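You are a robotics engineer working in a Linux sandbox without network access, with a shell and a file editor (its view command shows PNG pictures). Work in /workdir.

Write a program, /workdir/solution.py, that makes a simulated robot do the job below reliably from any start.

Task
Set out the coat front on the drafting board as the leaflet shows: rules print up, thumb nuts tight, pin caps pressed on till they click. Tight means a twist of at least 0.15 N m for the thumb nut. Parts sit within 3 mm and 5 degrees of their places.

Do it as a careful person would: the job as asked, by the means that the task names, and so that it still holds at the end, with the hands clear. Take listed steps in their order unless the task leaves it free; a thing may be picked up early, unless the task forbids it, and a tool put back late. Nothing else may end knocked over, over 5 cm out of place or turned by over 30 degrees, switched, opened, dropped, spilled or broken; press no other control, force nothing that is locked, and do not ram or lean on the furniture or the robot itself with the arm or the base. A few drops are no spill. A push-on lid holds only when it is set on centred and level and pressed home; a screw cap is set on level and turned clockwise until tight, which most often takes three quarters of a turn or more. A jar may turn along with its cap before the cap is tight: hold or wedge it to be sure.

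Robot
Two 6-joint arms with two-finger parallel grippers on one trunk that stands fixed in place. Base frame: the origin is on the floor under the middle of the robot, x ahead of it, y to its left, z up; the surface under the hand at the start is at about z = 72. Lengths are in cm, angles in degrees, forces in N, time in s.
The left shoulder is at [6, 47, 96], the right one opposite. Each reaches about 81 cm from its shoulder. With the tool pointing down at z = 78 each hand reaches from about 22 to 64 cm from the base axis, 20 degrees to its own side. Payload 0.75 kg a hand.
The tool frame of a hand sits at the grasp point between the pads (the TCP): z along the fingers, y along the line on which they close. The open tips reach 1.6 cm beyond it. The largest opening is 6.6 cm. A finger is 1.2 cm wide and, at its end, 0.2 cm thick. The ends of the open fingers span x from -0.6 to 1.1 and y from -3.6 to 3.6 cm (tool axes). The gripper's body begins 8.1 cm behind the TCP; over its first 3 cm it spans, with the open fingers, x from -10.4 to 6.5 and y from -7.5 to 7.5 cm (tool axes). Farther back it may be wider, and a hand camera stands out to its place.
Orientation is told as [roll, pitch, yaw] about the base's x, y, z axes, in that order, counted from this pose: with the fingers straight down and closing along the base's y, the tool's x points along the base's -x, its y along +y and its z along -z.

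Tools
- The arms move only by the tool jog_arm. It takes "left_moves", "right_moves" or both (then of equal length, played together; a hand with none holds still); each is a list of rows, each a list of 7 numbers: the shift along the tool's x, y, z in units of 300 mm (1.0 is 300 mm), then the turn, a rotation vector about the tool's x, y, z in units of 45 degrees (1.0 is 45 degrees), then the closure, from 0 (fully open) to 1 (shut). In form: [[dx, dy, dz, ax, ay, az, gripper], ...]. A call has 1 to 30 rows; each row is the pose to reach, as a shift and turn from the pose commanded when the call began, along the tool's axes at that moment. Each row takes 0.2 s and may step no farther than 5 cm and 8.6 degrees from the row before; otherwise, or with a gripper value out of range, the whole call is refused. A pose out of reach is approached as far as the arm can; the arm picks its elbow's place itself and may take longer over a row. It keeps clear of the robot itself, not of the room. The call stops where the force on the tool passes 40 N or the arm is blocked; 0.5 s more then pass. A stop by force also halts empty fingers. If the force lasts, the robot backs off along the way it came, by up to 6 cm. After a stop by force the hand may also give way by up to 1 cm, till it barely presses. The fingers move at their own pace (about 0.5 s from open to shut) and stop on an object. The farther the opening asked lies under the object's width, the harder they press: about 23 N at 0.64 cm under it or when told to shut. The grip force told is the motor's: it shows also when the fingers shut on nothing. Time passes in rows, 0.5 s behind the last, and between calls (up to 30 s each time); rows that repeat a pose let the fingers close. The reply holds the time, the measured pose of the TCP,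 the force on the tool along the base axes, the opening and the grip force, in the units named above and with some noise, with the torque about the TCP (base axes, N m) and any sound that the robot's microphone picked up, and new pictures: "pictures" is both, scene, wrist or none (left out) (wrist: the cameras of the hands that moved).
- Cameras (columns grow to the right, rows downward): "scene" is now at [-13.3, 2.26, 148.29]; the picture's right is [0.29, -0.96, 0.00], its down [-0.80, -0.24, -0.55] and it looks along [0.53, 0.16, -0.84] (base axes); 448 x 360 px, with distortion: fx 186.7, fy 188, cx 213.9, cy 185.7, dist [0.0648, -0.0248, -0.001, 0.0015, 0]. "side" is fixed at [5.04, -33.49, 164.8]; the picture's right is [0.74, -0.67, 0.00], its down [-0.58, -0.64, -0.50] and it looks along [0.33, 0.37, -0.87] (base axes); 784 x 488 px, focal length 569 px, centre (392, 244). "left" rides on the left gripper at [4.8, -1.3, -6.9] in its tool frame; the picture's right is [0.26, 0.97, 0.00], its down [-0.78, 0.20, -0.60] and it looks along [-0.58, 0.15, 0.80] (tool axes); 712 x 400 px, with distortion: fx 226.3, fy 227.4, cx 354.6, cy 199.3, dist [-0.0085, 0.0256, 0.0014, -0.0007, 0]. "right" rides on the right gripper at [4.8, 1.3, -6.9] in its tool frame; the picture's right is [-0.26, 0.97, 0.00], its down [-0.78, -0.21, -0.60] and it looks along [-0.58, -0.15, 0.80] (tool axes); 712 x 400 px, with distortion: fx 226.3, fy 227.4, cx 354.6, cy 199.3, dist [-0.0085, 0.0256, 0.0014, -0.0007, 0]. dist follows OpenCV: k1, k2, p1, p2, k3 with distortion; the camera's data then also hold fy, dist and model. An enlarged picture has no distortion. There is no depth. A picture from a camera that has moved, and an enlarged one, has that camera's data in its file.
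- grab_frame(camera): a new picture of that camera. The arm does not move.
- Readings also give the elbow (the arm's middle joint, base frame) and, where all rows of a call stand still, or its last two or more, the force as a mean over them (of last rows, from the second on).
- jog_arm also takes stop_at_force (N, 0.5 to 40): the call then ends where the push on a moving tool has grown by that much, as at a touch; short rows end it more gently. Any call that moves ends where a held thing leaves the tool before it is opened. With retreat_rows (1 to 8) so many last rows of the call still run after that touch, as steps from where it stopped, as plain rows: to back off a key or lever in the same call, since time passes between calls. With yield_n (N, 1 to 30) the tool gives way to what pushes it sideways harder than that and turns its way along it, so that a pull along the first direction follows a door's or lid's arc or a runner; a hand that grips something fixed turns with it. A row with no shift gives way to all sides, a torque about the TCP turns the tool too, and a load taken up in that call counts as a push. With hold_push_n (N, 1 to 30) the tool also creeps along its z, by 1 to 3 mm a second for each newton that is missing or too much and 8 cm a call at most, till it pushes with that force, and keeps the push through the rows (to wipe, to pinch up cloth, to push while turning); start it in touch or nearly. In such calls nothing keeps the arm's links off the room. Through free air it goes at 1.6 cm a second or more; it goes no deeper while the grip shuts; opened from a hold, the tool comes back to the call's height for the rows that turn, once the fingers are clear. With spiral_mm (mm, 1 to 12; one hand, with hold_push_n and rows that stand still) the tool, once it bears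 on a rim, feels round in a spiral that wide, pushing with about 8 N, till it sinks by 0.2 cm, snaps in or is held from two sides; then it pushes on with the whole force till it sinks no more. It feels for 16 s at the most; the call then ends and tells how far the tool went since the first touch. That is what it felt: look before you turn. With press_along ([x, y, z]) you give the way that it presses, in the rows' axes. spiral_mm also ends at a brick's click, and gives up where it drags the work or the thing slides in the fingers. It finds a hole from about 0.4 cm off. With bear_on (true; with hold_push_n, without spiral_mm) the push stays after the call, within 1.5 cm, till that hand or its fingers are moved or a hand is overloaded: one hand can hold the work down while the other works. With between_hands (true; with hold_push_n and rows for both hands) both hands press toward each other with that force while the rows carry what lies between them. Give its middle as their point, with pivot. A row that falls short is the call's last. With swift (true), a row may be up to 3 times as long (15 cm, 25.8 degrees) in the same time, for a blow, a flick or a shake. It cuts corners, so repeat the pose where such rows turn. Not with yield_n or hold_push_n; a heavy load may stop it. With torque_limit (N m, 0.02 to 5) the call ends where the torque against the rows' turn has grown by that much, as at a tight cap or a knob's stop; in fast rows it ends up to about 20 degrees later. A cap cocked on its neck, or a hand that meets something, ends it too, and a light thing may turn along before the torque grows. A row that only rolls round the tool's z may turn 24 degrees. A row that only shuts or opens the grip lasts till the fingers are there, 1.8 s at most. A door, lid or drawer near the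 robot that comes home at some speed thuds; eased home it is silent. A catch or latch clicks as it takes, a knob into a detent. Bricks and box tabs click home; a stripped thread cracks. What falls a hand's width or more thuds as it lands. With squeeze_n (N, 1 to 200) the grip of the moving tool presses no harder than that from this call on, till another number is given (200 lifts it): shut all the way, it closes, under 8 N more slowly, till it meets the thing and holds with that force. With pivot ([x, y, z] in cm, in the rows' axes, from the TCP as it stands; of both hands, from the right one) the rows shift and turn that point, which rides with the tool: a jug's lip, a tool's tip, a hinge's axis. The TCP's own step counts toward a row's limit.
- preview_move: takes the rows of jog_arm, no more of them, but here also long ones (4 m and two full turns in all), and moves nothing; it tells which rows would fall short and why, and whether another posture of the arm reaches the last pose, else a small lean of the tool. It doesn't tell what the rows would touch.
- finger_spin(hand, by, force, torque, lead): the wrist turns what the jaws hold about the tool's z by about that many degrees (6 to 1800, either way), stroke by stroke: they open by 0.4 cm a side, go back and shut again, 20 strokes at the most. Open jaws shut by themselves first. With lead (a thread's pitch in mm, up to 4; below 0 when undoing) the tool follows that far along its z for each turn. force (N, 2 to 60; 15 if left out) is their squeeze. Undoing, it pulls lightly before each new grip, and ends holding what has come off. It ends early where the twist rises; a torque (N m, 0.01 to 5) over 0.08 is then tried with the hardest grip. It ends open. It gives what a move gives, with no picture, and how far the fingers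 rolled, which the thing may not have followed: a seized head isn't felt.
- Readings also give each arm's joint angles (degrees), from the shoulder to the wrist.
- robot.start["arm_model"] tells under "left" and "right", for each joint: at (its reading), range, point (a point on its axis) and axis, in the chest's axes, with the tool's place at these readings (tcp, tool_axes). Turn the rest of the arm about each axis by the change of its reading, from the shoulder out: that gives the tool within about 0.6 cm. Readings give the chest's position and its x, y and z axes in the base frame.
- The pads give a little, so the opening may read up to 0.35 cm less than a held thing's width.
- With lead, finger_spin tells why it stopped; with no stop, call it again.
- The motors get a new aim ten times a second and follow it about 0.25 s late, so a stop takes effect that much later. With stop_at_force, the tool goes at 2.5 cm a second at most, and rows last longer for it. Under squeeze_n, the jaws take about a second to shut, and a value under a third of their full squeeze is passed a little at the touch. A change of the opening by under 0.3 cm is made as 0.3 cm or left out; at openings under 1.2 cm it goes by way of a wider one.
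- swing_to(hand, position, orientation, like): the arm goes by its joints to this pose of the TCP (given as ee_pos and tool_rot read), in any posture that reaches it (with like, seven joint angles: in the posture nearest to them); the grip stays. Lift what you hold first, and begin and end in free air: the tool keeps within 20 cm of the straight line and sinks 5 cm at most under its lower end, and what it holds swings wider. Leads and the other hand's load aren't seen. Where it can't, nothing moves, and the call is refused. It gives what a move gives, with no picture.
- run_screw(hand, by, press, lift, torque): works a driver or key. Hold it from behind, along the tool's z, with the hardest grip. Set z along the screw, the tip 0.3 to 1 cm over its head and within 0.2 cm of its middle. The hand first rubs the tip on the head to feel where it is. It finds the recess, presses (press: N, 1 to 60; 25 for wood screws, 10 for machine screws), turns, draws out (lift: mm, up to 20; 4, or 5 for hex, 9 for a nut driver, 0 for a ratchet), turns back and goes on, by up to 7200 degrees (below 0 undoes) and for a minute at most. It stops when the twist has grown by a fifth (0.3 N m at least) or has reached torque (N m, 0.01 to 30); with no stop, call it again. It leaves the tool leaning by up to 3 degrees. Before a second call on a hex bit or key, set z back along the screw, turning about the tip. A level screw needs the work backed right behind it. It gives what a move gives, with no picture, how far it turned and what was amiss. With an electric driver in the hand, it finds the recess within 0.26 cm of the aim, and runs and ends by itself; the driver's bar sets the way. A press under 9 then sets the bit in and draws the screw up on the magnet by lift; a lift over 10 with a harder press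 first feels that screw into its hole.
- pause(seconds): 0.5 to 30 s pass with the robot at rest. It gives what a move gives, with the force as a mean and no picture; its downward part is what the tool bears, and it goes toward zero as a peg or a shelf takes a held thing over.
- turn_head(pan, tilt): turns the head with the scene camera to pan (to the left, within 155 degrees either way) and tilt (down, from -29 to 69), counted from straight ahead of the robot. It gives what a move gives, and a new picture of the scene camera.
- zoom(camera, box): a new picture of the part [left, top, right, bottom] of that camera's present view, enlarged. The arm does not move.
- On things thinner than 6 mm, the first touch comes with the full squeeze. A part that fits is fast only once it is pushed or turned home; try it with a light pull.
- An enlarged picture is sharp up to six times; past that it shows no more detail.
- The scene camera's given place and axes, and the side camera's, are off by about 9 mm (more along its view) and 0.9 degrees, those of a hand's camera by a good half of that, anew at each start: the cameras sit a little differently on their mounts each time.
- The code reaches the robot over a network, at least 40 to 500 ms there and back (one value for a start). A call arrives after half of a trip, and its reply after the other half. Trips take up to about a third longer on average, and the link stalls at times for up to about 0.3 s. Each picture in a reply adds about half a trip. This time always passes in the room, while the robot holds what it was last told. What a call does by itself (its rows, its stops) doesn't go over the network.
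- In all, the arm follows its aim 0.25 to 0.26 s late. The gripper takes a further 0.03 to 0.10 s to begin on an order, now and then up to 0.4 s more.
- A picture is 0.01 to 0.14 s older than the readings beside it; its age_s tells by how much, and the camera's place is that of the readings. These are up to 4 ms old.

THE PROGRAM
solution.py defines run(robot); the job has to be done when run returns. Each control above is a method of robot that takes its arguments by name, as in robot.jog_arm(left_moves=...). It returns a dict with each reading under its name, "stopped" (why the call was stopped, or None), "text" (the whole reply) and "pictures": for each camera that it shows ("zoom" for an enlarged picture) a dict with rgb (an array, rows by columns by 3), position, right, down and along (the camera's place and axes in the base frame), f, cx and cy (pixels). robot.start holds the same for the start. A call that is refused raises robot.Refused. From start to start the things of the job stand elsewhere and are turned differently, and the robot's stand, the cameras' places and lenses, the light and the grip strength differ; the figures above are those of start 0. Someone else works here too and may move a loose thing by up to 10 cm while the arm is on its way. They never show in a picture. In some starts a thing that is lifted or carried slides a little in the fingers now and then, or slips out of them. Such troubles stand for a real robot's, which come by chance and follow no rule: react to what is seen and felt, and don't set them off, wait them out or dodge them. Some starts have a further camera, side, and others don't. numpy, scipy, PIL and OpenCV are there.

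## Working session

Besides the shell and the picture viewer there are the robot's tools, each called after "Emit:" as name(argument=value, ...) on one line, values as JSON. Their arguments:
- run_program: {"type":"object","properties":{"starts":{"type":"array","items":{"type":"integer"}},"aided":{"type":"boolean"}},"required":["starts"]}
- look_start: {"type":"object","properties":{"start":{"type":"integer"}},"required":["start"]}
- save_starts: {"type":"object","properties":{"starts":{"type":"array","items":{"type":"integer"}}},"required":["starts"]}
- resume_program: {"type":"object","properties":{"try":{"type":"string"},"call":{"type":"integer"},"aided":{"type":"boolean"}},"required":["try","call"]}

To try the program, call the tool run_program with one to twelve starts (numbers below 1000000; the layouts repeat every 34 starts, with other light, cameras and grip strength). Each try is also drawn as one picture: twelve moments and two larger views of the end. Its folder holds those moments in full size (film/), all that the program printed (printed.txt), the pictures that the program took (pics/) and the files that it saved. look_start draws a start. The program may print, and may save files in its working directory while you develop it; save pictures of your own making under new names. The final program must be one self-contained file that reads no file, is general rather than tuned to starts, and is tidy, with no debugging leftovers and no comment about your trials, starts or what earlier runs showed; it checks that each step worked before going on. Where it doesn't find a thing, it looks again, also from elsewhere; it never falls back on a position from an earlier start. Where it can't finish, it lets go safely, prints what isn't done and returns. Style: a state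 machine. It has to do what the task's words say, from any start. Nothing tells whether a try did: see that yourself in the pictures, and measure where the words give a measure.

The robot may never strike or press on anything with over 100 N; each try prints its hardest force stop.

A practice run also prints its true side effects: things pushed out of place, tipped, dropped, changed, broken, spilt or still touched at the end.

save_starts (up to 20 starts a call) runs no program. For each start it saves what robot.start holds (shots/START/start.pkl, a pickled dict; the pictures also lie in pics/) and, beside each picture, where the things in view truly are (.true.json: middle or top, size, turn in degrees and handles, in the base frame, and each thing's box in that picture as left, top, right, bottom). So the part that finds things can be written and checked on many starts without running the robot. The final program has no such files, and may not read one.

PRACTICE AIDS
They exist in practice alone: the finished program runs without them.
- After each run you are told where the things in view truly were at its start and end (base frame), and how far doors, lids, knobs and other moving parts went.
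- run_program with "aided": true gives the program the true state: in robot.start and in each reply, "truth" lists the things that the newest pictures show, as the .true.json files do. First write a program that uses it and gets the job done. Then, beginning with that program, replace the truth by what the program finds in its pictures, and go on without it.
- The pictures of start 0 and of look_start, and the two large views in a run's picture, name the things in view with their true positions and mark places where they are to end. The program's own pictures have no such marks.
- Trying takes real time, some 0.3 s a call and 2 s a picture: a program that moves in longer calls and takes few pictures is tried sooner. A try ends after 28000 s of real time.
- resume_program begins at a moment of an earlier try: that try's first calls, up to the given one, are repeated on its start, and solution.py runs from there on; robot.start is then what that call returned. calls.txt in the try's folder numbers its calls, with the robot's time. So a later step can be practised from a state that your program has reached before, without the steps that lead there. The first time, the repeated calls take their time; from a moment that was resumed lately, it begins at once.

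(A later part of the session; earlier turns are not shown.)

```bash
cd /workdir && sed -n 275,420p src/80_job.py
```

```text
        unseen, due, idle, refusals, stuck, in_line = 0, 300 * DEG, 0, 0, False, arm.load is nut
        while True:
            if not in_line:
                self.approach(place.move, height)
            nut.T = T = raised(self.board.T @ target, height)
            if not arm.load:
                arm.settle(T @ hold, 0.12, 1.0, 3)
                if not self.take(nut, T @ hold):
                    break
            reach = 50 * DEG if refusals else max(height, 0) / PITCH + 60 * DEG
            angle, refusal = self.stroke(raised(T, -0.15 * (height > 0.5)), hold, min(sweep, reach))
            refusals, unseen = refusals + refusal, unseen + angle
            nut.T, height = T @ flat(0, 0, -angle * PITCH, -angle), max(height - angle * PITCH, 0)
            if refusal or unseen > due or height <= down_to:
                fit = self.refit(arm.look(), NUT, nut.T, NUT.doubt(nut.T, 0.15, 0.3, 1.5))
                if fit.merit > 0.5:
                    height = fit.T[2, 3] - place.T[2, 3]
                lowest, idle, refusals = (height, 0, refusals * bool(refusal)) if height < lowest - 0.03 else (lowest, idle + unseen, refusals)
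                unseen, due = 0, np.clip((height - max(down_to, 0)) / PITCH, 120 * DEG, (300 if idle else 900) * DEG)
                log('  sunk to %.2f mm, idle %.0f, merit %.2f' % (height * 10, idle / DEG, fit.merit), refusals)  #D
            stuck = refusals >= 1.5 or idle > 3 * np.pi
            if stuck or height <= down_to:
                break
            in_line = np.linalg.norm((inv(T) @ arm.tool @ inv(hold))[:3, 3]) < 0.6
            if in_line:
                self.turn_about(raised(self.board.T @ target, height + angle * PITCH), hold, -angle, 0)
        nut.T = raised(self.board.T @ target, height)
        self.withdraw()
        arm.swing(arm.told)
        return height, stuck

    def press(self, thing, points, forces):
        """Presses with the shut fingers on the handiest of some points of a part, with forces that add up: a cap till it
        clicks, a rule with some rubbing, as it may hang on its pins. Gives the height at which the fingers came to rest."""
        k, yaw, tilt = grid(np.arange(len(points)), np.arange(0, 360, 10) * DEG, np.arange(-30, 56, 5) * DEG).T
        R, whim = tool_down(yaw, tilt), self.random.uniform(0, 0.2, len(yaw))
        corners = np.c_[PAD + FINGER[-1, 1] * np.clip(tilt / (8 * DEG), -1, 1), 0 * tilt, TIP + 0 * tilt]
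        T = poses(R, points[k.astype(int)] - np.einsum('nij,nj->ni', R, corners))
        arm, T = easiest(self.arms, Terrain(self.board, without=thing), lambda arm: (T, whim + 0.3 * k), finger_points(0),
                         self.arm, shoulder_limit=67.5)
        if arm is None:
            return -np.inf
        arm.set_opening(0)
        self.travel(arm, raised(T, 1.0), dwell=1, pictures='wrist')
        arm.look()
        arm.settle(raised(T, 0.4), 0.1, 1.0)
        arm.move(raised(T, -0.1), pace=1.0, touching=True)
        resting = arm.command
        log('  press', arm.name, 'tilt', lean(T), tw(twist_between(T, arm.tool)), arm.force)  #D
        for newtons in forces:
            arm.push_down(apply(T, [PAD, 0, TIP]), newtons)
            log('   push', newtons, tw(twist_between(T, arm.tool)), arm.force, arm.clicked)  #D
            if isinstance(thing.shape, Plate):
                arm.rub(apply(T, [PAD, 0, TIP]), RUB)
                log('   rubbed', tw(twist_between(T, arm.tool)), arm.force)  #D
            if (thing.shape is CAP and self.clicked) or np.linalg.norm(arm.force) > 35 or arm.tool[2, 3] < T[2, 3] - 0.9:
                break
        height = apply(arm.tool, finger_points(0))[:, 2].min()
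        arm.play([(arm.command + resting) / 2, resting])
        arm.move(raised(arm.tool, 2.0), pace=1.5, touching=True)
        return height


# ----------------------------------------------------------------------------
# The job as a state machine: each state does one step, checks it, and names the next state
# ----------------------------------------------------------------------------

State = Enum('State', 'PREPARE CHOOSE SEARCH DRAW_CLOSER LOCATE PLAN PICK CARRY SET_DOWN INSERT CHECK RUN_DOWN TIGHTEN '
                      'PRESS RECOVER FINISH REPORT END')
FULL_STRETCH = 72.0  # up to here from a shoulder a hand can still work among the parts on the board
DRAW = 3.9  # how far the board is drawn closer if it stands beyond that
PATIENCE = 16  # setbacks at one place before giving up


class Job:
    def __init__(self, robot):
        self.robot, self.things = robot, []
        self.board = Board(self.things)
        self.hands = Hands(robot, self.board)
        self.places, self.place, self.thing, self.move = [], None, None, None
        self.misses, self.lost_at, self.seen_at = [], None, None
        self.setbacks, self.mishaps_in_a_row = Counter(), 0
        self.home, self.draws = None, 0
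        self.state = State.PREPARE

    @property
    def arm(self):
        return self.hands.arm

    def run(self):
        while self.state is not State.END:
            trace_state(self)  #D
            try:
                self.state, self.mishaps_in_a_row = getattr(self, self.state.name.lower())(), 0
            except Exception:
                log('!! MISHAP', traceback.format_exc().splitlines()[-1]); isinstance(sys.exc_info()[1], Mishap) or log('!! CRASH', traceback.format_exc())  #D
                self.mishaps_in_a_row += 1
                if self.state is not State.FINISH:
                    self.state = self.setback(State.RECOVER)
                elif self.mishaps_in_a_row > 3:
                    self.state = State.REPORT

    def setback(self, state):
        """Counts a setback and goes on with state, unless there have been too many."""
        log('!! SETBACK in', self.state.name, self.place and self.place.shape.name, '->', state.name)  #D
        self.setbacks[self.place] += 1
        return state if self.setbacks[self.place] < PATIENCE else State.FINISH

    def prepare(self):
        """Finds the board, and calibrates both arms against it."""
        for arm in self.hands.arms:
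            arm.swing(self.hands.rest_pose(arm))
        if self.board.T is None and not find_board(self.robot, self.board):
            return State.FINISH
        for arm in self.hands.arms:
            calibrated = calibrate(arm)
            arm.move(raised(arm.tool, 8), self.hands.rest_pose(arm))
            if not calibrated:
                return self.setback(State.PREPARE)
        self.places, self.home = leaflet(self.board, self.hands.arms), self.board.T[:3, 3]
        self.place = self.places[0]
        self.draws = 5 * any(stretch(self.hands.arms, place) > FULL_STRETCH for place in self.places)
        return State.SEARCH

    def loose(self, shape):
        return [thing for thing in self.things if thing.shape is shape and not thing.place]

    def missing(self):
        lacking = Counter(place.shape for place in self.places)
        lacking.subtract(thing.shape for thing in self.things if thing.quality >= SURE)
        return [shape for shape, count in lacking.items() if count > 0]

    def lookouts(self):
        """Points to look at, from how far, and along which heading: first where a part was lost, then all over."""
        x, y = self.board.T[:2, 3]
        first = [(x, y + step, 23, 0.0) for step in (25, 37, -25, -37, -49, 48)]
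        closer = [(x + dx, y + dy, 19, None) for dx, dy in grid([-13, 0, 13], np.arange(-54, 55, 12))]
        if self.lost_at is None:
            return first + sorted(closer, key=lambda spot: abs(spot[1] - y + 36))
        around = [(*self.lost_at[:2], 20, lengthwise) for lengthwise in (0.0, np.pi / 2)]
        return around + sorted(first + closer, key=lambda spot: np.linalg.norm(self.lost_at[:2] - spot[:2]))

    def search(self):
        """Looks over the table till every part is found."""
        for x, y, distance, lengthwise in self.lookouts():
            if not self.missing():
```

```bash
cd /workdir && cat src/60_scene.py src/70_plan.py
```

```text
# ----------------------------------------------------------------------------
# The scene: where the parts are, where they belong, and what stands in the way
# ----------------------------------------------------------------------------

STAND = (18.0, 84.0)  # x and z of the front edge of the robot's own stand


class Thing:
    """A part that has been seen; place is set once it has been put there."""

    def __init__(self, shape, T, quality=1.0):
        self.shape, self.T, self.quality, self.place = shape, T, quality, None

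    @property
    def middle(self):
        return self.shape.middle_of(self.T)

    def covers(self, point, margin):
        return np.linalg.norm(apply(self.T, self.shape.surface[::3])[:, :2] - point[:2], axis=1).min() < margin


class Place:
    """Where a part belongs. So far above that it first meets its pins or its hole (entry), is held by all of them
    (caught), and may be when let go (highest); margin is how far aside it may then seem."""

    def __init__(self, board, shape, x, y, z, yaw=0.0):
        self.board, self.shape, self.on_board = board, shape, flat(x, y, z, yaw)
        self.move, self.presses, self.settled, self.done = None, 0, False, False
        holes = apply(self.on_board, shape.holes)[:, :2]
        pins = [pin for pin in PINS if np.linalg.norm(holes - pin, axis=1).min() < 0.1]
        tips = [PINS[pin] for pin in pins]
        # The uppermost rule on a stud can hang on it by less than a picture shows.
        self.may_hang_on = [pin for pin in pins if isinstance(shape, Plate) and pin in STUDS and PINS[pin] - z < 1.4]
        self.entry = max(tips, default=0) - z
        self.caught = {NUT: 0.72, CAP: 0.55}.get(shape, min(tips, default=0) - z - 0.45)
        self.highest = self.caught if shape in (NUT, CAP) else 0.4
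        self.margin = {NUT: 0.13, CAP: 0.3, PEG: 0.3}.get(shape, 0.8)

    @property
    def T(self):
        return self.board.T @ self.on_board

    @property
    def poses(self):
        return [self.T] + [self.T @ flat(0, 0, 0, np.pi)] * (isinstance(self.shape, Plate) and self.shape.reversible)

    def gap(self, T):
        """How far above the place the highest hole of a part with this pose is; inf if the part isn't in line with it."""
        misses = [apply(T, self.shape.holes) - apply(home, self.shape.holes) for home in self.poses]
        return min((miss[:, 2].max() for miss in misses if T[2, 2] > 0.95 and np.abs(miss[:, :2]).max() < 0.25), default=np.inf)


def stretch(arms, place):
    """How far a place is from the nearer shoulder, seen from above."""
    return min(np.linalg.norm((place.T[:3, 3] - apply(arm.calibration.base(), arm.shoulder))[:2]) for arm in arms)


def leaflet(board, arms):
    """The places of all parts in the leaflet's order; within a step, the one farthest away comes first."""
    lapel = np.array([[WAIST, FRONT], [TOP, -0.4]])
    steps = [[(LONG, 0.5, y, 0) for y in (SIDE, FRONT)],
             [(CHEST_RULE, CHEST, 0, 0.5, np.pi / 2), (TOP_RULE, TOP, 0, 0.5, np.pi / 2)],
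             [(POCKET_RULE, POCKET, 0, 0.5, np.pi / 2), (WAIST_RULE, WAIST, 0, 0.5, np.pi / 2)],
             [(LAPEL, *lapel.mean(0), 1.0, heading(lapel[1] - lapel[0]))],
             [(ARMHOLE, (CHEST + TOP) / 2, SIDE, 1.0)],
             [(NUT, *pin, PINS[pin] - 0.8) for pin in STUDS],
             [(CAP, *pin, PINS[pin] - 0.8) for pin in PINS if pin not in STUDS],
             [(PEG, *hole, -PEG.base) for hole in BUTTONHOLES]]
    return [place for step in steps
            for place in sorted((Place(board, *entry) for entry in step), key=lambda place: -stretch(arms, place))]


def at_rest(shape, T):
    """A fitted pose with a slight lean, which is mere noise, taken out."""
    axis = T[:3, 2]
    if abs(axis[2]) < np.cos((1.5 if isinstance(shape, Plate) else 12) * DEG):
        return T
    R = turn(np.cross(axis, np.sign(axis[2]) * UP)) @ T[:3, :3]
    return pose(R, shape.middle_of(T) - R @ shape.middle)


class Terrain:
    """How high things stand, on a grid: exactly, widened by three margins, and with room for unknown
    things around the parts and the board; and where the table between the trays and the board is bare."""
    CELL, CORNER, SIZE = 0.2, np.array([0.0, -75.0]), (450, 800)

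    def __init__(self, board, without=None):
        self.exact = np.full(self.SIZE, TABLE_Z, np.float32)
        corners = board.corners()
        cv2.fillPoly(self.exact, [self.cells(corners)[:, ::-1].copy()], BOARD_Z)
        clouds = [apply(thing.T, thing.shape.surface) for thing in board.things if thing is not without]
        clouds += [apply(board.T, grid([-0.2, 0, 0.2], [-0.2, 0, 0.2], [height]) + (*pin, 0)) for pin, height in PINS.items()]
        for cloud in clouds:
            np.maximum.at(self.exact, tuple(self.cells(cloud).T), cloud[:, 2])
        x, y = (self.CORNER[k] + np.indices(self.SIZE)[k] * self.CELL for k in (0, 1))
        behind = (x - corners[:, 0].max() - 7.5) * (np.abs(y - board.T[1, 3]) < 24)
        self.exact = np.maximum(self.exact, TABLE_Z + np.minimum(2 * behind, 36), dtype=np.float32)  # the leaflet
        self.tight, self.narrow, self.wide = map(self.widened, (0.2, 0.4, 1.4))
        self.roomy = np.maximum(self.wide, BOARD_Z)
        known, used = np.zeros(self.SIZE, np.uint8), np.zeros(self.SIZE, np.uint8)
        lain_on = self.cells(np.vstack(board.found_at + [board.T[:3, 3]]))
        used[tuple(lain_on.T)] = 1
        cv2.fillConvexPoly(known, cv2.convexHull(np.vstack([lain_on, self.cells(np.vstack(clouds + [corners]))])[:, ::-1].copy()), 1)
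        beyond, from_trays = (cv2.distanceTransform(1 - mask, cv2.DIST_L2, 3) * self.CELL for mask in (known, used))
        self.bare = (beyond == 0) & (from_trays > 5.5) & (self.wide == TABLE_Z)
        self.unknown = np.maximum(self.roomy, TABLE_Z + np.minimum(2.5 * (beyond - 3), 11))
        self.unknown[x < STAND[0] + 2.5] = STAND[1]

    def cells(self, points):
        return np.clip(np.rint((points[..., :2] - self.CORNER) / self.CELL).astype(np.int32), 0, np.int32(self.SIZE) - 1)

    def widened(self, margin):
        size = 2 * round(margin / self.CELL) + 1
        return cv2.dilate(self.exact, cv2.getStructuringElement(cv2.MORPH_ELLIPSE, (size, size)))

    def heights(self, layer, points):
        cells = self.cells(points)
        return layer[cells[..., 0], cells[..., 1]]

    def gap(self, layer, points):
        """How far each set of points keeps above a layer."""
        return (points[..., 2] - self.heights(layer, points)).min(-1)


# ----------------------------------------------------------------------------
# Planning: which arm takes a part how, and where it puts it down on the way
# ----------------------------------------------------------------------------

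PLAY = 1.3  # how much wider than a part the fingers open around it
Move = namedtuple('Move', 'arm source hold target final sweep')  # the target is in the board's frame


def effort(arm, terrain, T, fingers, floor=-np.inf, shoulder_limit=69.0):
    """How awkward each of many tool poses is; inf where the arm can't take it or would touch something."""
    q, span = arm.calibration.postures(T)
    cost = ((np.arccos(np.clip(-T[:, 2, 2], -1, 1)) / (28 * DEG)) ** 2 + np.exp(np.minimum(span - 59.3, 9) / 0.8)
            + np.exp((q[:, 1] / DEG - shoulder_limit + 1.5) / 1.5) + (q[:, 3] / (70 * DEG)) ** 2
            + (q[:, 5] / (160 * DEG)) ** 6 + np.exp((20 - q[:, 4] / DEG) / 5) + np.exp((q[:, 4] / DEG - 116) / 4))
    cost[~comfortable(q, span, 60.1, shoulder_limit)] = np.inf
    floor, open_to_it = np.broadcast_to(floor, len(T)), np.flatnonzero(np.isfinite(cost))
    for rows in np.array_split(open_to_it, len(open_to_it) // 3000 + 1):
        tips, body = carry(T[rows], fingers), carry(T[rows], BODY)
        room = terrain.gap(terrain.roomy, body)
        free = (terrain.gap(terrain.tight, tips) > -0.15) & (tips[..., 2].min(1) > floor[rows] - 0.15) & (room > 0.3)
        free &= (apply(inv(arm.calibration.base()), body)[..., ::2] > np.add(STAND, 0.8)).any(2).all(1)
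        cost[rows] += (np.where(free, 0, np.inf) + 8 * (terrain.gap(terrain.narrow, tips) < -0.15)
                       + 1.2 * np.clip(-terrain.gap(terrain.wide, tips), 0, 0.8)
                       + np.clip(2.5 - room, 0, 2) + 1.5 * np.maximum(-terrain.gap(terrain.unknown, body), 0))
    return cost


def hold_efforts(arm, terrain, shape, stations):
    """The effort of each hold of a part at each of its stations, by station, hold and spin."""
    upward = np.einsum('ni,csij->ncsj', stations[:, 2, :3], shape.holds[..., :3, :3])
    n, c, s = np.nonzero((upward[..., 2] < -0.5) & (np.abs(upward[..., 1]) < (0.5 if isinstance(shape, Plate) else 0.12)))
    floor = carry(stations, shape.hull)[..., 2].min(1)
    cost = np.full(upward.shape[:3], np.inf)
    cost[n, c, s] = effort(arm, terrain, stations[n] @ shape.holds[c, s], finger_points(shape.width - 0.1, PLAY), floor[n])
    return cost


def strokes(cost):
    """For a nut on its stud, by hold and spin: the effort and the length of the best stroke that begins there."""
    worst = np.maximum.accumulate([np.roll(cost, -k, -1) for k in range(19)])[3:]
    sweeps = np.arange(3, 19) * 10 * DEG
    total = worst + 1.5 / sweeps[:, None, None]
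    return total.min(0), sweeps[total.argmin(0)]


def spots_on(terrain, shape, layer, centres, turns, count):
    """For each turn, the first few poses with the middle over one of centres in which a part rests safely on layer."""
    directions, ground = circle((0, 0), 1, 8), centres[:1, 2]
    for R in turns if len(centres) else ():
        outline = (shape.surface[::7] - shape.middle) @ R.T
        footprints = centres[:, None] + outline
        level = terrain.heights(layer, footprints).max(1)
        bears = terrain.heights(terrain.exact, footprints) > level[:, None] - 0.05
        extents = outline[:, :2] @ directions.T
        stable = (np.where(bears[..., None], extents, 0).max(1) > 0.6 * extents.max(0)).all(1) & (level > ground - 0.1)
        stable &= level < ground + 1.1 if isinstance(shape, Plate) else bears.all(1) & (level < ground + 0.1)
        for k in np.flatnonzero(stable)[:count]:
            T = pose(R, centres[k] - R @ shape.middle)
            yield raised(T, level[k] - apply(T, shape.hull)[:, 2].min())


def resting_spots(board, terrain, shape):
    """Poses between the arms, on the board or the bare table, where a part can be put down; and what speaks against each."""
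    def nearest_first(centres, handicap=0):
        return centres[np.argsort(np.hypot(centres[:, 0] - SHOULDER[0], np.abs(centres[:, 1]) + SHOULDER[1]) + handicap)]

    cells = grid(np.arange(-15, 15.1, 1.5), np.arange(-10, 10.1, 1.25), [0])
    may_roll_off = (shape is PEG) & ((np.abs(cells[:, 0]) > -POCKET) | (np.abs(cells[:, 1]) > SIDE))
    on_board = nearest_first(apply(board.T, cells), 20 * may_roll_off)
    board_layer = terrain.widened(0.8)
    for hole in terrain.cells(apply(board.T, np.c_[BUTTONHOLES, [0, 0]])):
        cv2.circle(board_layer, hole[::-1].tolist(), 4, BOARD_Z + 3, -1)
    cells = grid(np.arange(25, 65, 2.0), np.arange(-15, 15, 1.25), [TABLE_Z])
    on_table, table_layer = nearest_first(cells[terrain.heights(terrain.bare, cells)]), np.where(terrain.bare, TABLE_Z, np.inf)
    if isinstance(shape, Plate):
        level = board.T[:3, :3] @ rot(2, np.arange(0, 180 if shape.straight else 360, 15) * DEG)
        choices = [(board_layer, on_board, level, 240 // len(level), 3.0)]
    else:
        level, lying = [np.eye(3)], rot(2, np.arange(12) * 30 * DEG) @ rot(1, np.pi / 2)
        choices = [(board_layer, on_board, level, 30, 3.0), (board_layer, on_board, board.T[:3, :3] @ lying, 10, 5.0)]
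    choices.append((table_layer, on_table, level, 20, 4.5))
    found = [(T, cost) for *where, cost in choices for T in spots_on(terrain, shape, *where)]
    return np.reshape([T for T, _ in found], (-1, 4, 4)), np.array([cost for _, cost in found])


def first_move(arms, board, thing, place, misses):
    """The first move on the cheapest way of a part to its place, or None; misses are grasps that have failed."""
    shape, terrain = thing.shape, Terrain(board, without=thing)
    source = thing.T
    if isinstance(shape, Round) and abs(source[2, 2]) < 0.97:
        source = spun(source, pose(rot(2, heading(source[:2, 2])) @ rot(1, np.arccos(source[2, 2]))))
    sunk = (BOARD_Z if board.under(thing.middle) else TABLE_Z) - apply(source, shape.hull)[:, 2].min()
    stations, first_spot = np.array([raised(source, np.clip(sunk, 0, 0.3))] + place.poses), 1 + len(place.poses)
    cost = np.array([hold_efforts(arm, terrain, shape, stations) for arm in arms])
    sweeps = np.zeros(cost[:, 1].shape)
    if shape is NUT:
        cost[:, 1], sweeps = zip(*map(strokes, cost[:, 1]))
    grasps, tips = source @ shape.holds, grid([PAD], np.array([-0.5, 0.5]) * (shape.width + PLAY), [TIP])
    for miss in misses:
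        apart = carry(grasps, tips)[..., None, :] - apply(miss, tips)
        cost[:, 0] += (np.exp(-(((grasps - miss) * [3, 3, 3, 0.4]) ** 2).sum((-1, -2)))
                       + np.exp(-(apart ** 2).sum(-1) / 1.5).sum((-1, -2)) / 2)
    to_go = np.r_[np.inf, np.zeros(len(place.poses))]
    best = cost.min(-1) + shape.hold_costs / 2
    if (best[:, :1] + best[:, 1:]).min() > 4:
        spots, spot_costs = resting_spots(board, terrain, shape)
        stations, to_go = np.concatenate([stations, spots]), np.r_[to_go, np.full(len(spots), np.inf)]
        cost = np.concatenate([cost, [hold_efforts(arm, terrain, shape, spots) for arm in arms]], 1)
        best = cost.min(-1) + shape.hold_costs / 2
        for _ in range(2):
            onward = (best + to_go[:, None]).min(1, keepdims=True)
            to_go[first_spot:] = spot_costs + (best[:, first_spot:] + onward).min((0, 2))
    total = best[:, :1] + best + to_go[:, None]
    if not np.isfinite(total.min()):
        return None
    a, n, c = np.unravel_index(total.argmin(), total.shape)
    take, put = cost[a, 0, c].argmin(), cost[a, n, c].argmin()
    first_move.note = (total.min(), best[a, 0, c], best[a, n, c], to_go[n])  #D
    return Move(arms[a], source @ flat(0, 0, 0, SPINS[take]), shape.holds[c, 0],
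                inv(board.T) @ stations[n] @ flat(0, 0, 0, SPINS[put]), n < first_spot, sweeps[a][c, put])


def pin_grip(arms, board, way):
    """The arm, and its pose in the board's frame, for drawing the board along way by a pin without turning it."""
    along = board.T[:3, :3].T @ way / np.linalg.norm(way)
    tips = np.array([(*pin, top - 1.3) for pin, top in PINS.items() if pin not in STUDS])
    k, yaw, tilt = grid(np.arange(len(tips)), heading(along) + np.array([-90, 90]) * DEG, np.arange(-30, 31, 5) * DEG).T
    R, tips = tool_down(yaw, tilt), tips[k.astype(int)]
    T, skew = board.T @ poses(R, tips - R @ [PAD, 0, TIP]), np.abs(np.cross(tips, along)[:, 2]) - 0.15 * tips @ along

    def candidates(arm):
        return T, np.where(comfortable(*arm.calibration.postures(pose(np.eye(3), 2 * way) @ T), 59.8), skew, np.inf)

    arm, grasp = easiest(arms, Terrain(board), candidates, finger_points(PIN_WIDTH + PLAY))
    return arm, inv(board.T) @ grasp if arm else None


def easiest(arms, terrain, candidates, fingers, favourite=None, **limits):
    """The arm and tool pose of least effort; candidates gives each arm's poses and what speaks against them."""
    options = []
    for arm in arms:
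        T, cost = candidates(arm)
        cost = cost + effort(arm, terrain, T, fingers, **limits) + 0.7 * (arm is not favourite)
        options.append((cost.min(), arm, T[cost.argmin()]))
    cost, arm, T = min(options, key=lambda option: option[0])
    return (arm, T) if np.isfinite(cost) else (None, None)
```

```bash
cd /workdir && cat src/40_arm.py
```

```text
# ----------------------------------------------------------------------------
# One arm: calibration against the board, and motion that allows for joint friction
# ----------------------------------------------------------------------------

SHOULDER = np.array([6.0, 47.0, 96.0])  # the left one
FULL_OPENING = 6.6
WRIST_SPAN = 60.2
JOINT_RANGE = np.array([[-174, -103, 18, -174, -104, -174], [174, 69.8, 177, 174, 125, 174]]) * DEG
JOINT_STIFFNESS = np.array([34000, 34000, 34000, 6000, 6000, 6000])  # N cm for each radian


class Mishap(Exception):
    """Something went wrong on the way: the hand met an obstacle or lost what it held."""


class Resistance(Mishap):
    """A turn has met the torque that it was to stop at."""


class Slip(Mishap):
    """The part has left the fingers."""


class Calibration:
    """Joint offsets, camera mount and base offset of one arm, from its pictures of the board."""
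    SPREAD = np.r_[np.full(6, 2.5 * DEG), np.full(3, 0.5), np.full(3, 0.6 * DEG),
                   1.5, 1.5, 1.0, 0.4 * DEG, 0.4 * DEG, 2 * DEG]
    MISFIT = np.linalg.inv(stiffness(0.04, 0.1))

    def __init__(self, shoulder):
        self.shoulder = shoulder
        self.x = np.zeros(18)
        self.sightings = []
        self.local = None

    def base(self):
        return nudged(flat(*self.shoulder), self.x[12:]) @ flat(*-self.shoulder)

    def modelled(self, q):
        return self.base() @ forward(self.shoulder, q + self.x[:6])[0]

    def leftover(self, T):
        """What the last picture showed beyond the model; it fades with the distance from there."""
        if self.local is None:
            return np.zeros(6)
        where, twist = self.local
        apart = twist_between(where, T)
        return twist * np.exp(-(apart[:3] @ apart[:3]) / 12 ** 2 - (apart[3:] @ apart[3:]) / 0.5 ** 2)

    def tool(self, q):
        T = self.modelled(q)
        return nudged(T, self.leftover(T))

    def postures(self, T):
        """Joint readings and wrist spans for many tool poses."""
        q, span = inverse(self.shoulder, inv(self.base()) @ T)
        return q - self.x[:6], span

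    def joints(self, T):
        """The joint readings at which the tool truly has the pose T, or comes nearest to it."""
        return np.clip(self.postures(nudged(T, -self.leftover(T)))[0], *JOINT_RANGE)

    def camera(self, tool, mount):
        return tool @ mount @ nudged(np.eye(4), self.x[6:12])

    def compare(self, sighting):
        """How far a sighting puts the board off, the derivative of that, and its uncertainty."""
        q, mount, seen, covariance, board = sighting
        base, origin = self.base(), board[:3, 3]
        tool, points, axes = forward(self.shoulder, q + self.x[:6])
        tool, points, axes = base @ tool, apply(base, points), axes @ base[:3, :3].T
        camera = self.camera(tool, mount)
        J = np.hstack([np.vstack([np.cross(axes, origin - points).T, axes.T]),
                       twists_about(camera[:3, 3], camera[:3, :3], origin),
                       twists_about(self.shoulder, np.eye(3), origin)])
        lever = twists_about(tool[:3, 3], np.eye(3), origin)
        weight = np.linalg.inv(covariance + lever @ self.MISFIT @ lever.T)
        return twist_between(camera @ seen, board), J, weight, lever

    def learn(self, view, fit, board):
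        covariance = np.linalg.inv(fit.information + stiffness(20, 60))
        sighting = (view.q, view.mount, inv(view.camera) @ fit.T, covariance, board)
        self.sightings = self.sightings[:14] + self.sightings[14:][-40:] + [sighting]
        for _ in range(3 if len(self.sightings) < 14 else 1):
            A, b = np.diag(self.SPREAD ** -2), -self.x / self.SPREAD ** 2
            for each in self.sightings:
                miss, J, weight, _ = self.compare(each)
                trust = 1 if len(self.sightings) < 4 else 1 / (1 + miss @ weight @ miss / 30)
                A += trust * J.T @ weight @ J
                b += trust * J.T @ weight @ miss
            self.x = self.x + np.linalg.solve(A, b)
        miss, _, weight, lever = self.compare(sighting)
        self.local = self.modelled(view.q), self.MISFIT @ lever.T @ weight @ miss


class Slack:
    """How far each joint's command must lead it: its sag under gravity, and friction against its motion."""

    def __init__(self):
        self.x = np.array([[0, 0, -1.3, 0.3], [0, -1.2, -1.3, 0.7], [0, -0.3, 0, 0.45],
                           [0, 0, 0, 0.15], [0, -0.3, 0, 0.15], [0, 0, 0, 0.25]])[:, [0, 1, 3]] * DEG
        self.P = np.tile(np.diag(np.array([0.05, 0.3, 0.15]) * DEG) ** 2, (6, 1, 1))

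    def terms(self, shoulder, q, sense):
        tool, points, axes = forward(shoulder, q)
        masses = [(points[2], 1.0, 2), (points[3], 1.0, 3), ((points[3] + tool[:3, 3]) / 2, 1.6, 5)]
        load = sum(weight * (np.arange(6) < carried_by) * np.einsum('ij,ij->i', axes, np.cross(at - points, -UP))
                   for at, weight, carried_by in masses)
        return np.c_[np.ones(6), load / [1, 150, 60, 16, 16, 1], sense]

    def lead(self, terms):
        return (self.x * terms).sum(1)

    def learn(self, terms, lead, joints):
        for j in np.flatnonzero(joints):
            self.P[j, 0, 0] += (0.05 * DEG) ** 2
            spread = self.P[j] @ terms[j]
            gain = spread / (terms[j] @ spread + (0.1 * DEG) ** 2)
            self.x[j] += gain * (lead[j] - self.x[j] @ terms[j])
            self.P[j] -= np.outer(gain, spread)

    def forget(self):
        self.x[:, 0] = 0
        self.P[:, 0, :] = self.P[:, :, 0] = 0
        self.P[:, 0, 0] = (self.x[:, 2] + 0.1 * DEG) ** 2


class Arm:
    """Moves one hand to true poses, and takes pictures with it."""

    def __init__(self, robot, name, board):
        self.robot, self.name, self.board = robot, name, board
        self.side = 1 if name == 'left' else -1
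        self.shoulder = SHOULDER * [1, self.side, 1]
        self.calibration, self.slack = Calibration(self.shoulder), Slack()
        self.closure, self.clicked = 0.0, False
        self.load = self.hold = self.mount = None
        self.read(robot.start)
        self.lose_command()

    def read(self, reply):
        self.reply = reply
        roll, pitch, yaw = np.array(reply[self.name + '_tool_rot']) * DEG
        self.told = pose(rot(2, yaw) @ rot(1, pitch) @ rot(0, roll) @ DOWNWARD, reply[self.name + '_ee_pos'])
        q = np.array(reply[self.name + '_joint angles'])[[0, 1, 3, 4, 5, 6]] * DEG
        q[[0, 3, 5]] *= -self.side
        exact = inverse(self.shoulder, self.told, np.copysign(1, q[4]))[0]
        self.q = exact if np.abs(exact - q).max() < 0.6 * DEG else q
        self.opening = reply[self.name + '_opening']
        self.force = np.array(reply[self.name + '_contact_force'])

    def call(self, control, **arguments):
        self.read(getattr(self.robot, control)(**arguments))
        self.clicked |= any(word in str(self.reply.get('heard')) for word in ('snap', 'click'))
        return self.reply

    def lose_command(self):
        """After the robot has set the command itself, it is estimated anew from the readings."""
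        self.slack.forget()
        self.command = self.q + self.slack.lead(self.slack.terms(self.shoulder, self.q, np.zeros(6)))

    @property
    def tool(self):
        return self.calibration.tool(self.q)

    @property
    def held(self):
        """The pose of the part in the hand."""
        return self.tool @ inv(self.hold)

    def set_opening(self, opening):
        self.closure = float(np.clip(1 - opening / FULL_OPENING, 0, 1))

    def grip(self, opening):
        self.set_opening(opening)
        self.wait(2)

    def play(self, commands, **options):
        """Sends joint commands as rows of jog_arm."""
        commands = self.within_limits([np.clip(q, *JOINT_RANGE) for q in commands])
        while commands:
            start = inv(forward(self.shoulder, self.command)[0])
            steps = [start @ forward(self.shoulder, q)[0] for q in commands[:30]]
            rows = [np.r_[T[:3, 3] / 30, rotvec(T[:3, :3]) / (45 * DEG), self.closure].tolist() for T in steps]
            reply = self.call('jog_arm', **{self.name + '_moves': rows}, **(options if len(commands) <= 30 else {}))
            self.command, commands = commands[:30][-1], commands[30:]
            if reply['stopped'] or 'out of reach' in reply['text']:
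                self.lose_command()
                why = str(reply['stopped'] or 'a pose was out of reach')
                raise (Slip if 'left the tool' in why else Resistance if 'torque' in why else Mishap)(why)
        if self.load and self.opening < self.load.shape.width - 1.0:
            raise Slip('the fingers have shut on nothing')

    def route(self, start, goal, pace):
        """Joint angles along a straight line of the TCP, one for each row, easing out at the end."""
        A, B = forward(self.shoulder, start)[0], forward(self.shoulder, goal)[0]
        way = twist_between(A, B)
        length = max(np.linalg.norm(way[:3]) / pace, np.linalg.norm(way[3:]) / (6.5 * DEG),
                     np.abs(goal - start)[[0, 3, 4, 5]].sum() / (7.5 * DEG))
        if length <= 0.35:
            return [goal]
        count = int(np.ceil(length + 1.2))
        steps = np.minimum(1, np.minimum(np.arange(count) * 0.5 + 0.6, np.arange(count)[::-1] * 0.5 + 0.25))
        path = []
        for share in np.cumsum(steps)[:-1] / steps.sum():
            between = start + share * (goal - start)
            T = forward(self.shoulder, between)[0]
            T[:3, 3] = A[:3, 3] + share * way[:3]
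            wrist = T[:3, 3] - HAND * T[:3, 2] - self.shoulder
            T[:3, 3] -= wrist * max(0, 1 - WRIST_SPAN / np.linalg.norm(wrist))
            q = inverse(self.shoulder, T, np.copysign(1, between[4]))[0]
            path.append(between + wrap(q - between))
        return path + [goal]

    def move(self, *goals, pace=4.0, **options):
        """Goes through the true tool poses given; pace is in cm for each row."""
        path = [self.q]
        for goal in goals:
            path += self.route(path[-1], self.calibration.joints(goal), pace)
        self.follow(path[1:], **options)

    def follow(self, path, touching=False, dwell=0, **options):
        """Goes through joint angles, one set for each row; in free air it learns the slack from the outcome."""
        lead, commands, before = self.command - self.q, [], self.q
        for previous, q in zip([before] + path, path):
            moving = np.abs(q - previous) > 0.025 * DEG
            terms = self.slack.terms(self.shoulder, q, np.sign(q - previous))
            lead = np.where(moving, self.slack.lead(terms), lead)
            commands.append(q + lead)
        self.play(commands + commands[-1:] * dwell, **options)
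        if not touching:
            self.slack.learn(terms, self.command - self.q, moving)
        trace_move(self, before, path[-1], terms, moving, not touching)  #D

    def strain(self, point, force):
        """What to add to the joint commands so that a point of the tool bears on something with that much more force."""
        _, points, axes = forward(self.shoulder, self.q + self.calibration.x[:6])
        return np.cross(axes, point - points) @ force / JOINT_STIFFNESS

    def push_down(self, point, newtons):
        self.play([self.command + share * self.strain(point, -newtons * UP) for share in (0.5, 1, 1)])

    def rub(self, point, newtons):
        """Works a point of the tool, which bears on something, to and fro in several directions."""
        strains = [self.strain(point, np.r_[way, 0]) for way in circle((0, 0), newtons, 8)[[0, 2, 1, 3]]]
        self.play([self.command + share * strain for strain in strains for share in (1, 1, 0, -1, -1, 0)])

    def within_limits(self, commands):
        """Halves the steps that are too long for one row."""
        result, waiting = [self.command], commands[::-1]
        while waiting:
            way = twist_between(forward(self.shoulder, result[-1])[0], forward(self.shoulder, waiting[-1])[0])
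            if np.linalg.norm(way[:3]) < 4.7 and np.linalg.norm(way[3:]) < 8 * DEG:
                result.append(waiting.pop())
            else:
                waiting.append((result[-1] + waiting[-1]) / 2)
        return result[1:]

    def settle(self, goal, cm=0.08, degrees=0.6, tries=6):
        """Corrects the pose until the readings agree with the goal."""
        for _ in range(tries):
            miss = twist_between(self.tool, goal)
            if np.linalg.norm(miss[:3]) < cm and np.linalg.norm(miss[3:]) < degrees * DEG:
                return True
            self.move(goal, pace=1.0)
        return False

    def wait(self, rows=1, **options):
        self.play([self.command] * rows, **options)

    def swing(self, T):
        """Goes by the joints to a pose as the robot reads it; this also makes the command known."""
        R = T[:3, :3] @ DOWNWARD
        angles = np.array([np.arctan2(R[2, 1], R[2, 2]), -np.arcsin(R[2, 0]), np.arctan2(R[1, 0], R[0, 0])])
        q = inverse(self.shoulder, T)[0]
        like = np.insert(q * [-self.side, 1, 1, -self.side, 1, -self.side], 2, 0)
        self.call('swing_to', hand=self.name, position=T[:3, 3].tolist(),
                  orientation=(angles / DEG).tolist(), like=(like / DEG).tolist())
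        self.slack.forget()
        self.command = q

    def place_view(self, view):
        view.tool = self.calibration.tool(view.q)
        view.camera = self.calibration.camera(view.tool, view.mount)
        if self.load:
            self.load.T = view.tool @ inv(self.hold)

    def snapshot(self):
        """The hand camera's view, from the last reply if that has one."""
        if self.name not in self.reply.get('pictures', {}):
            self.wait(pictures='wrist')
        view = View(self.reply.pop('pictures')[self.name])
        view.q, view.opening = self.q, self.opening
        view.mount = self.mount = inv(forward(self.shoulder, self.q)[0]) @ view.told
        self.place_view(view)
        return view

    def enlarge(self, view, point, radius):
        """An enlarged picture of what lies within radius of a point; the hand has not moved since view."""
        half = np.clip(radius * view.focal[0] / max(apply(inv(view.camera), point)[2], 3), 34, 150) * np.array([1.78, 1])
        corner = np.clip(view.project(point) - half, 0, np.array(view.rgb.shape[1::-1]) - 2 * half)
        box = np.r_[corner, corner + 2 * half].astype(int).tolist()
        close = View(self.robot.zoom(camera=self.name, box=box)['pictures']['zoom'])
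        drift = view.camera @ inv(view.told) @ close.told @ inv(view.camera)
        close.camera, close.tool, close.opening = drift @ view.camera, drift @ view.tool, view.opening
        return close

    def look(self):
        """A view whose camera pose is corrected by the board, if enough of that is in sight."""
        view = self.snapshot()
        fit = self.board.follow(view)
        if fit.agreeing > 40 and fit.share > 0.55:
            self.calibration.learn(view, fit, self.board.T)
            self.place_view(view)
        view.board_fit = fit  #D
        return view
```

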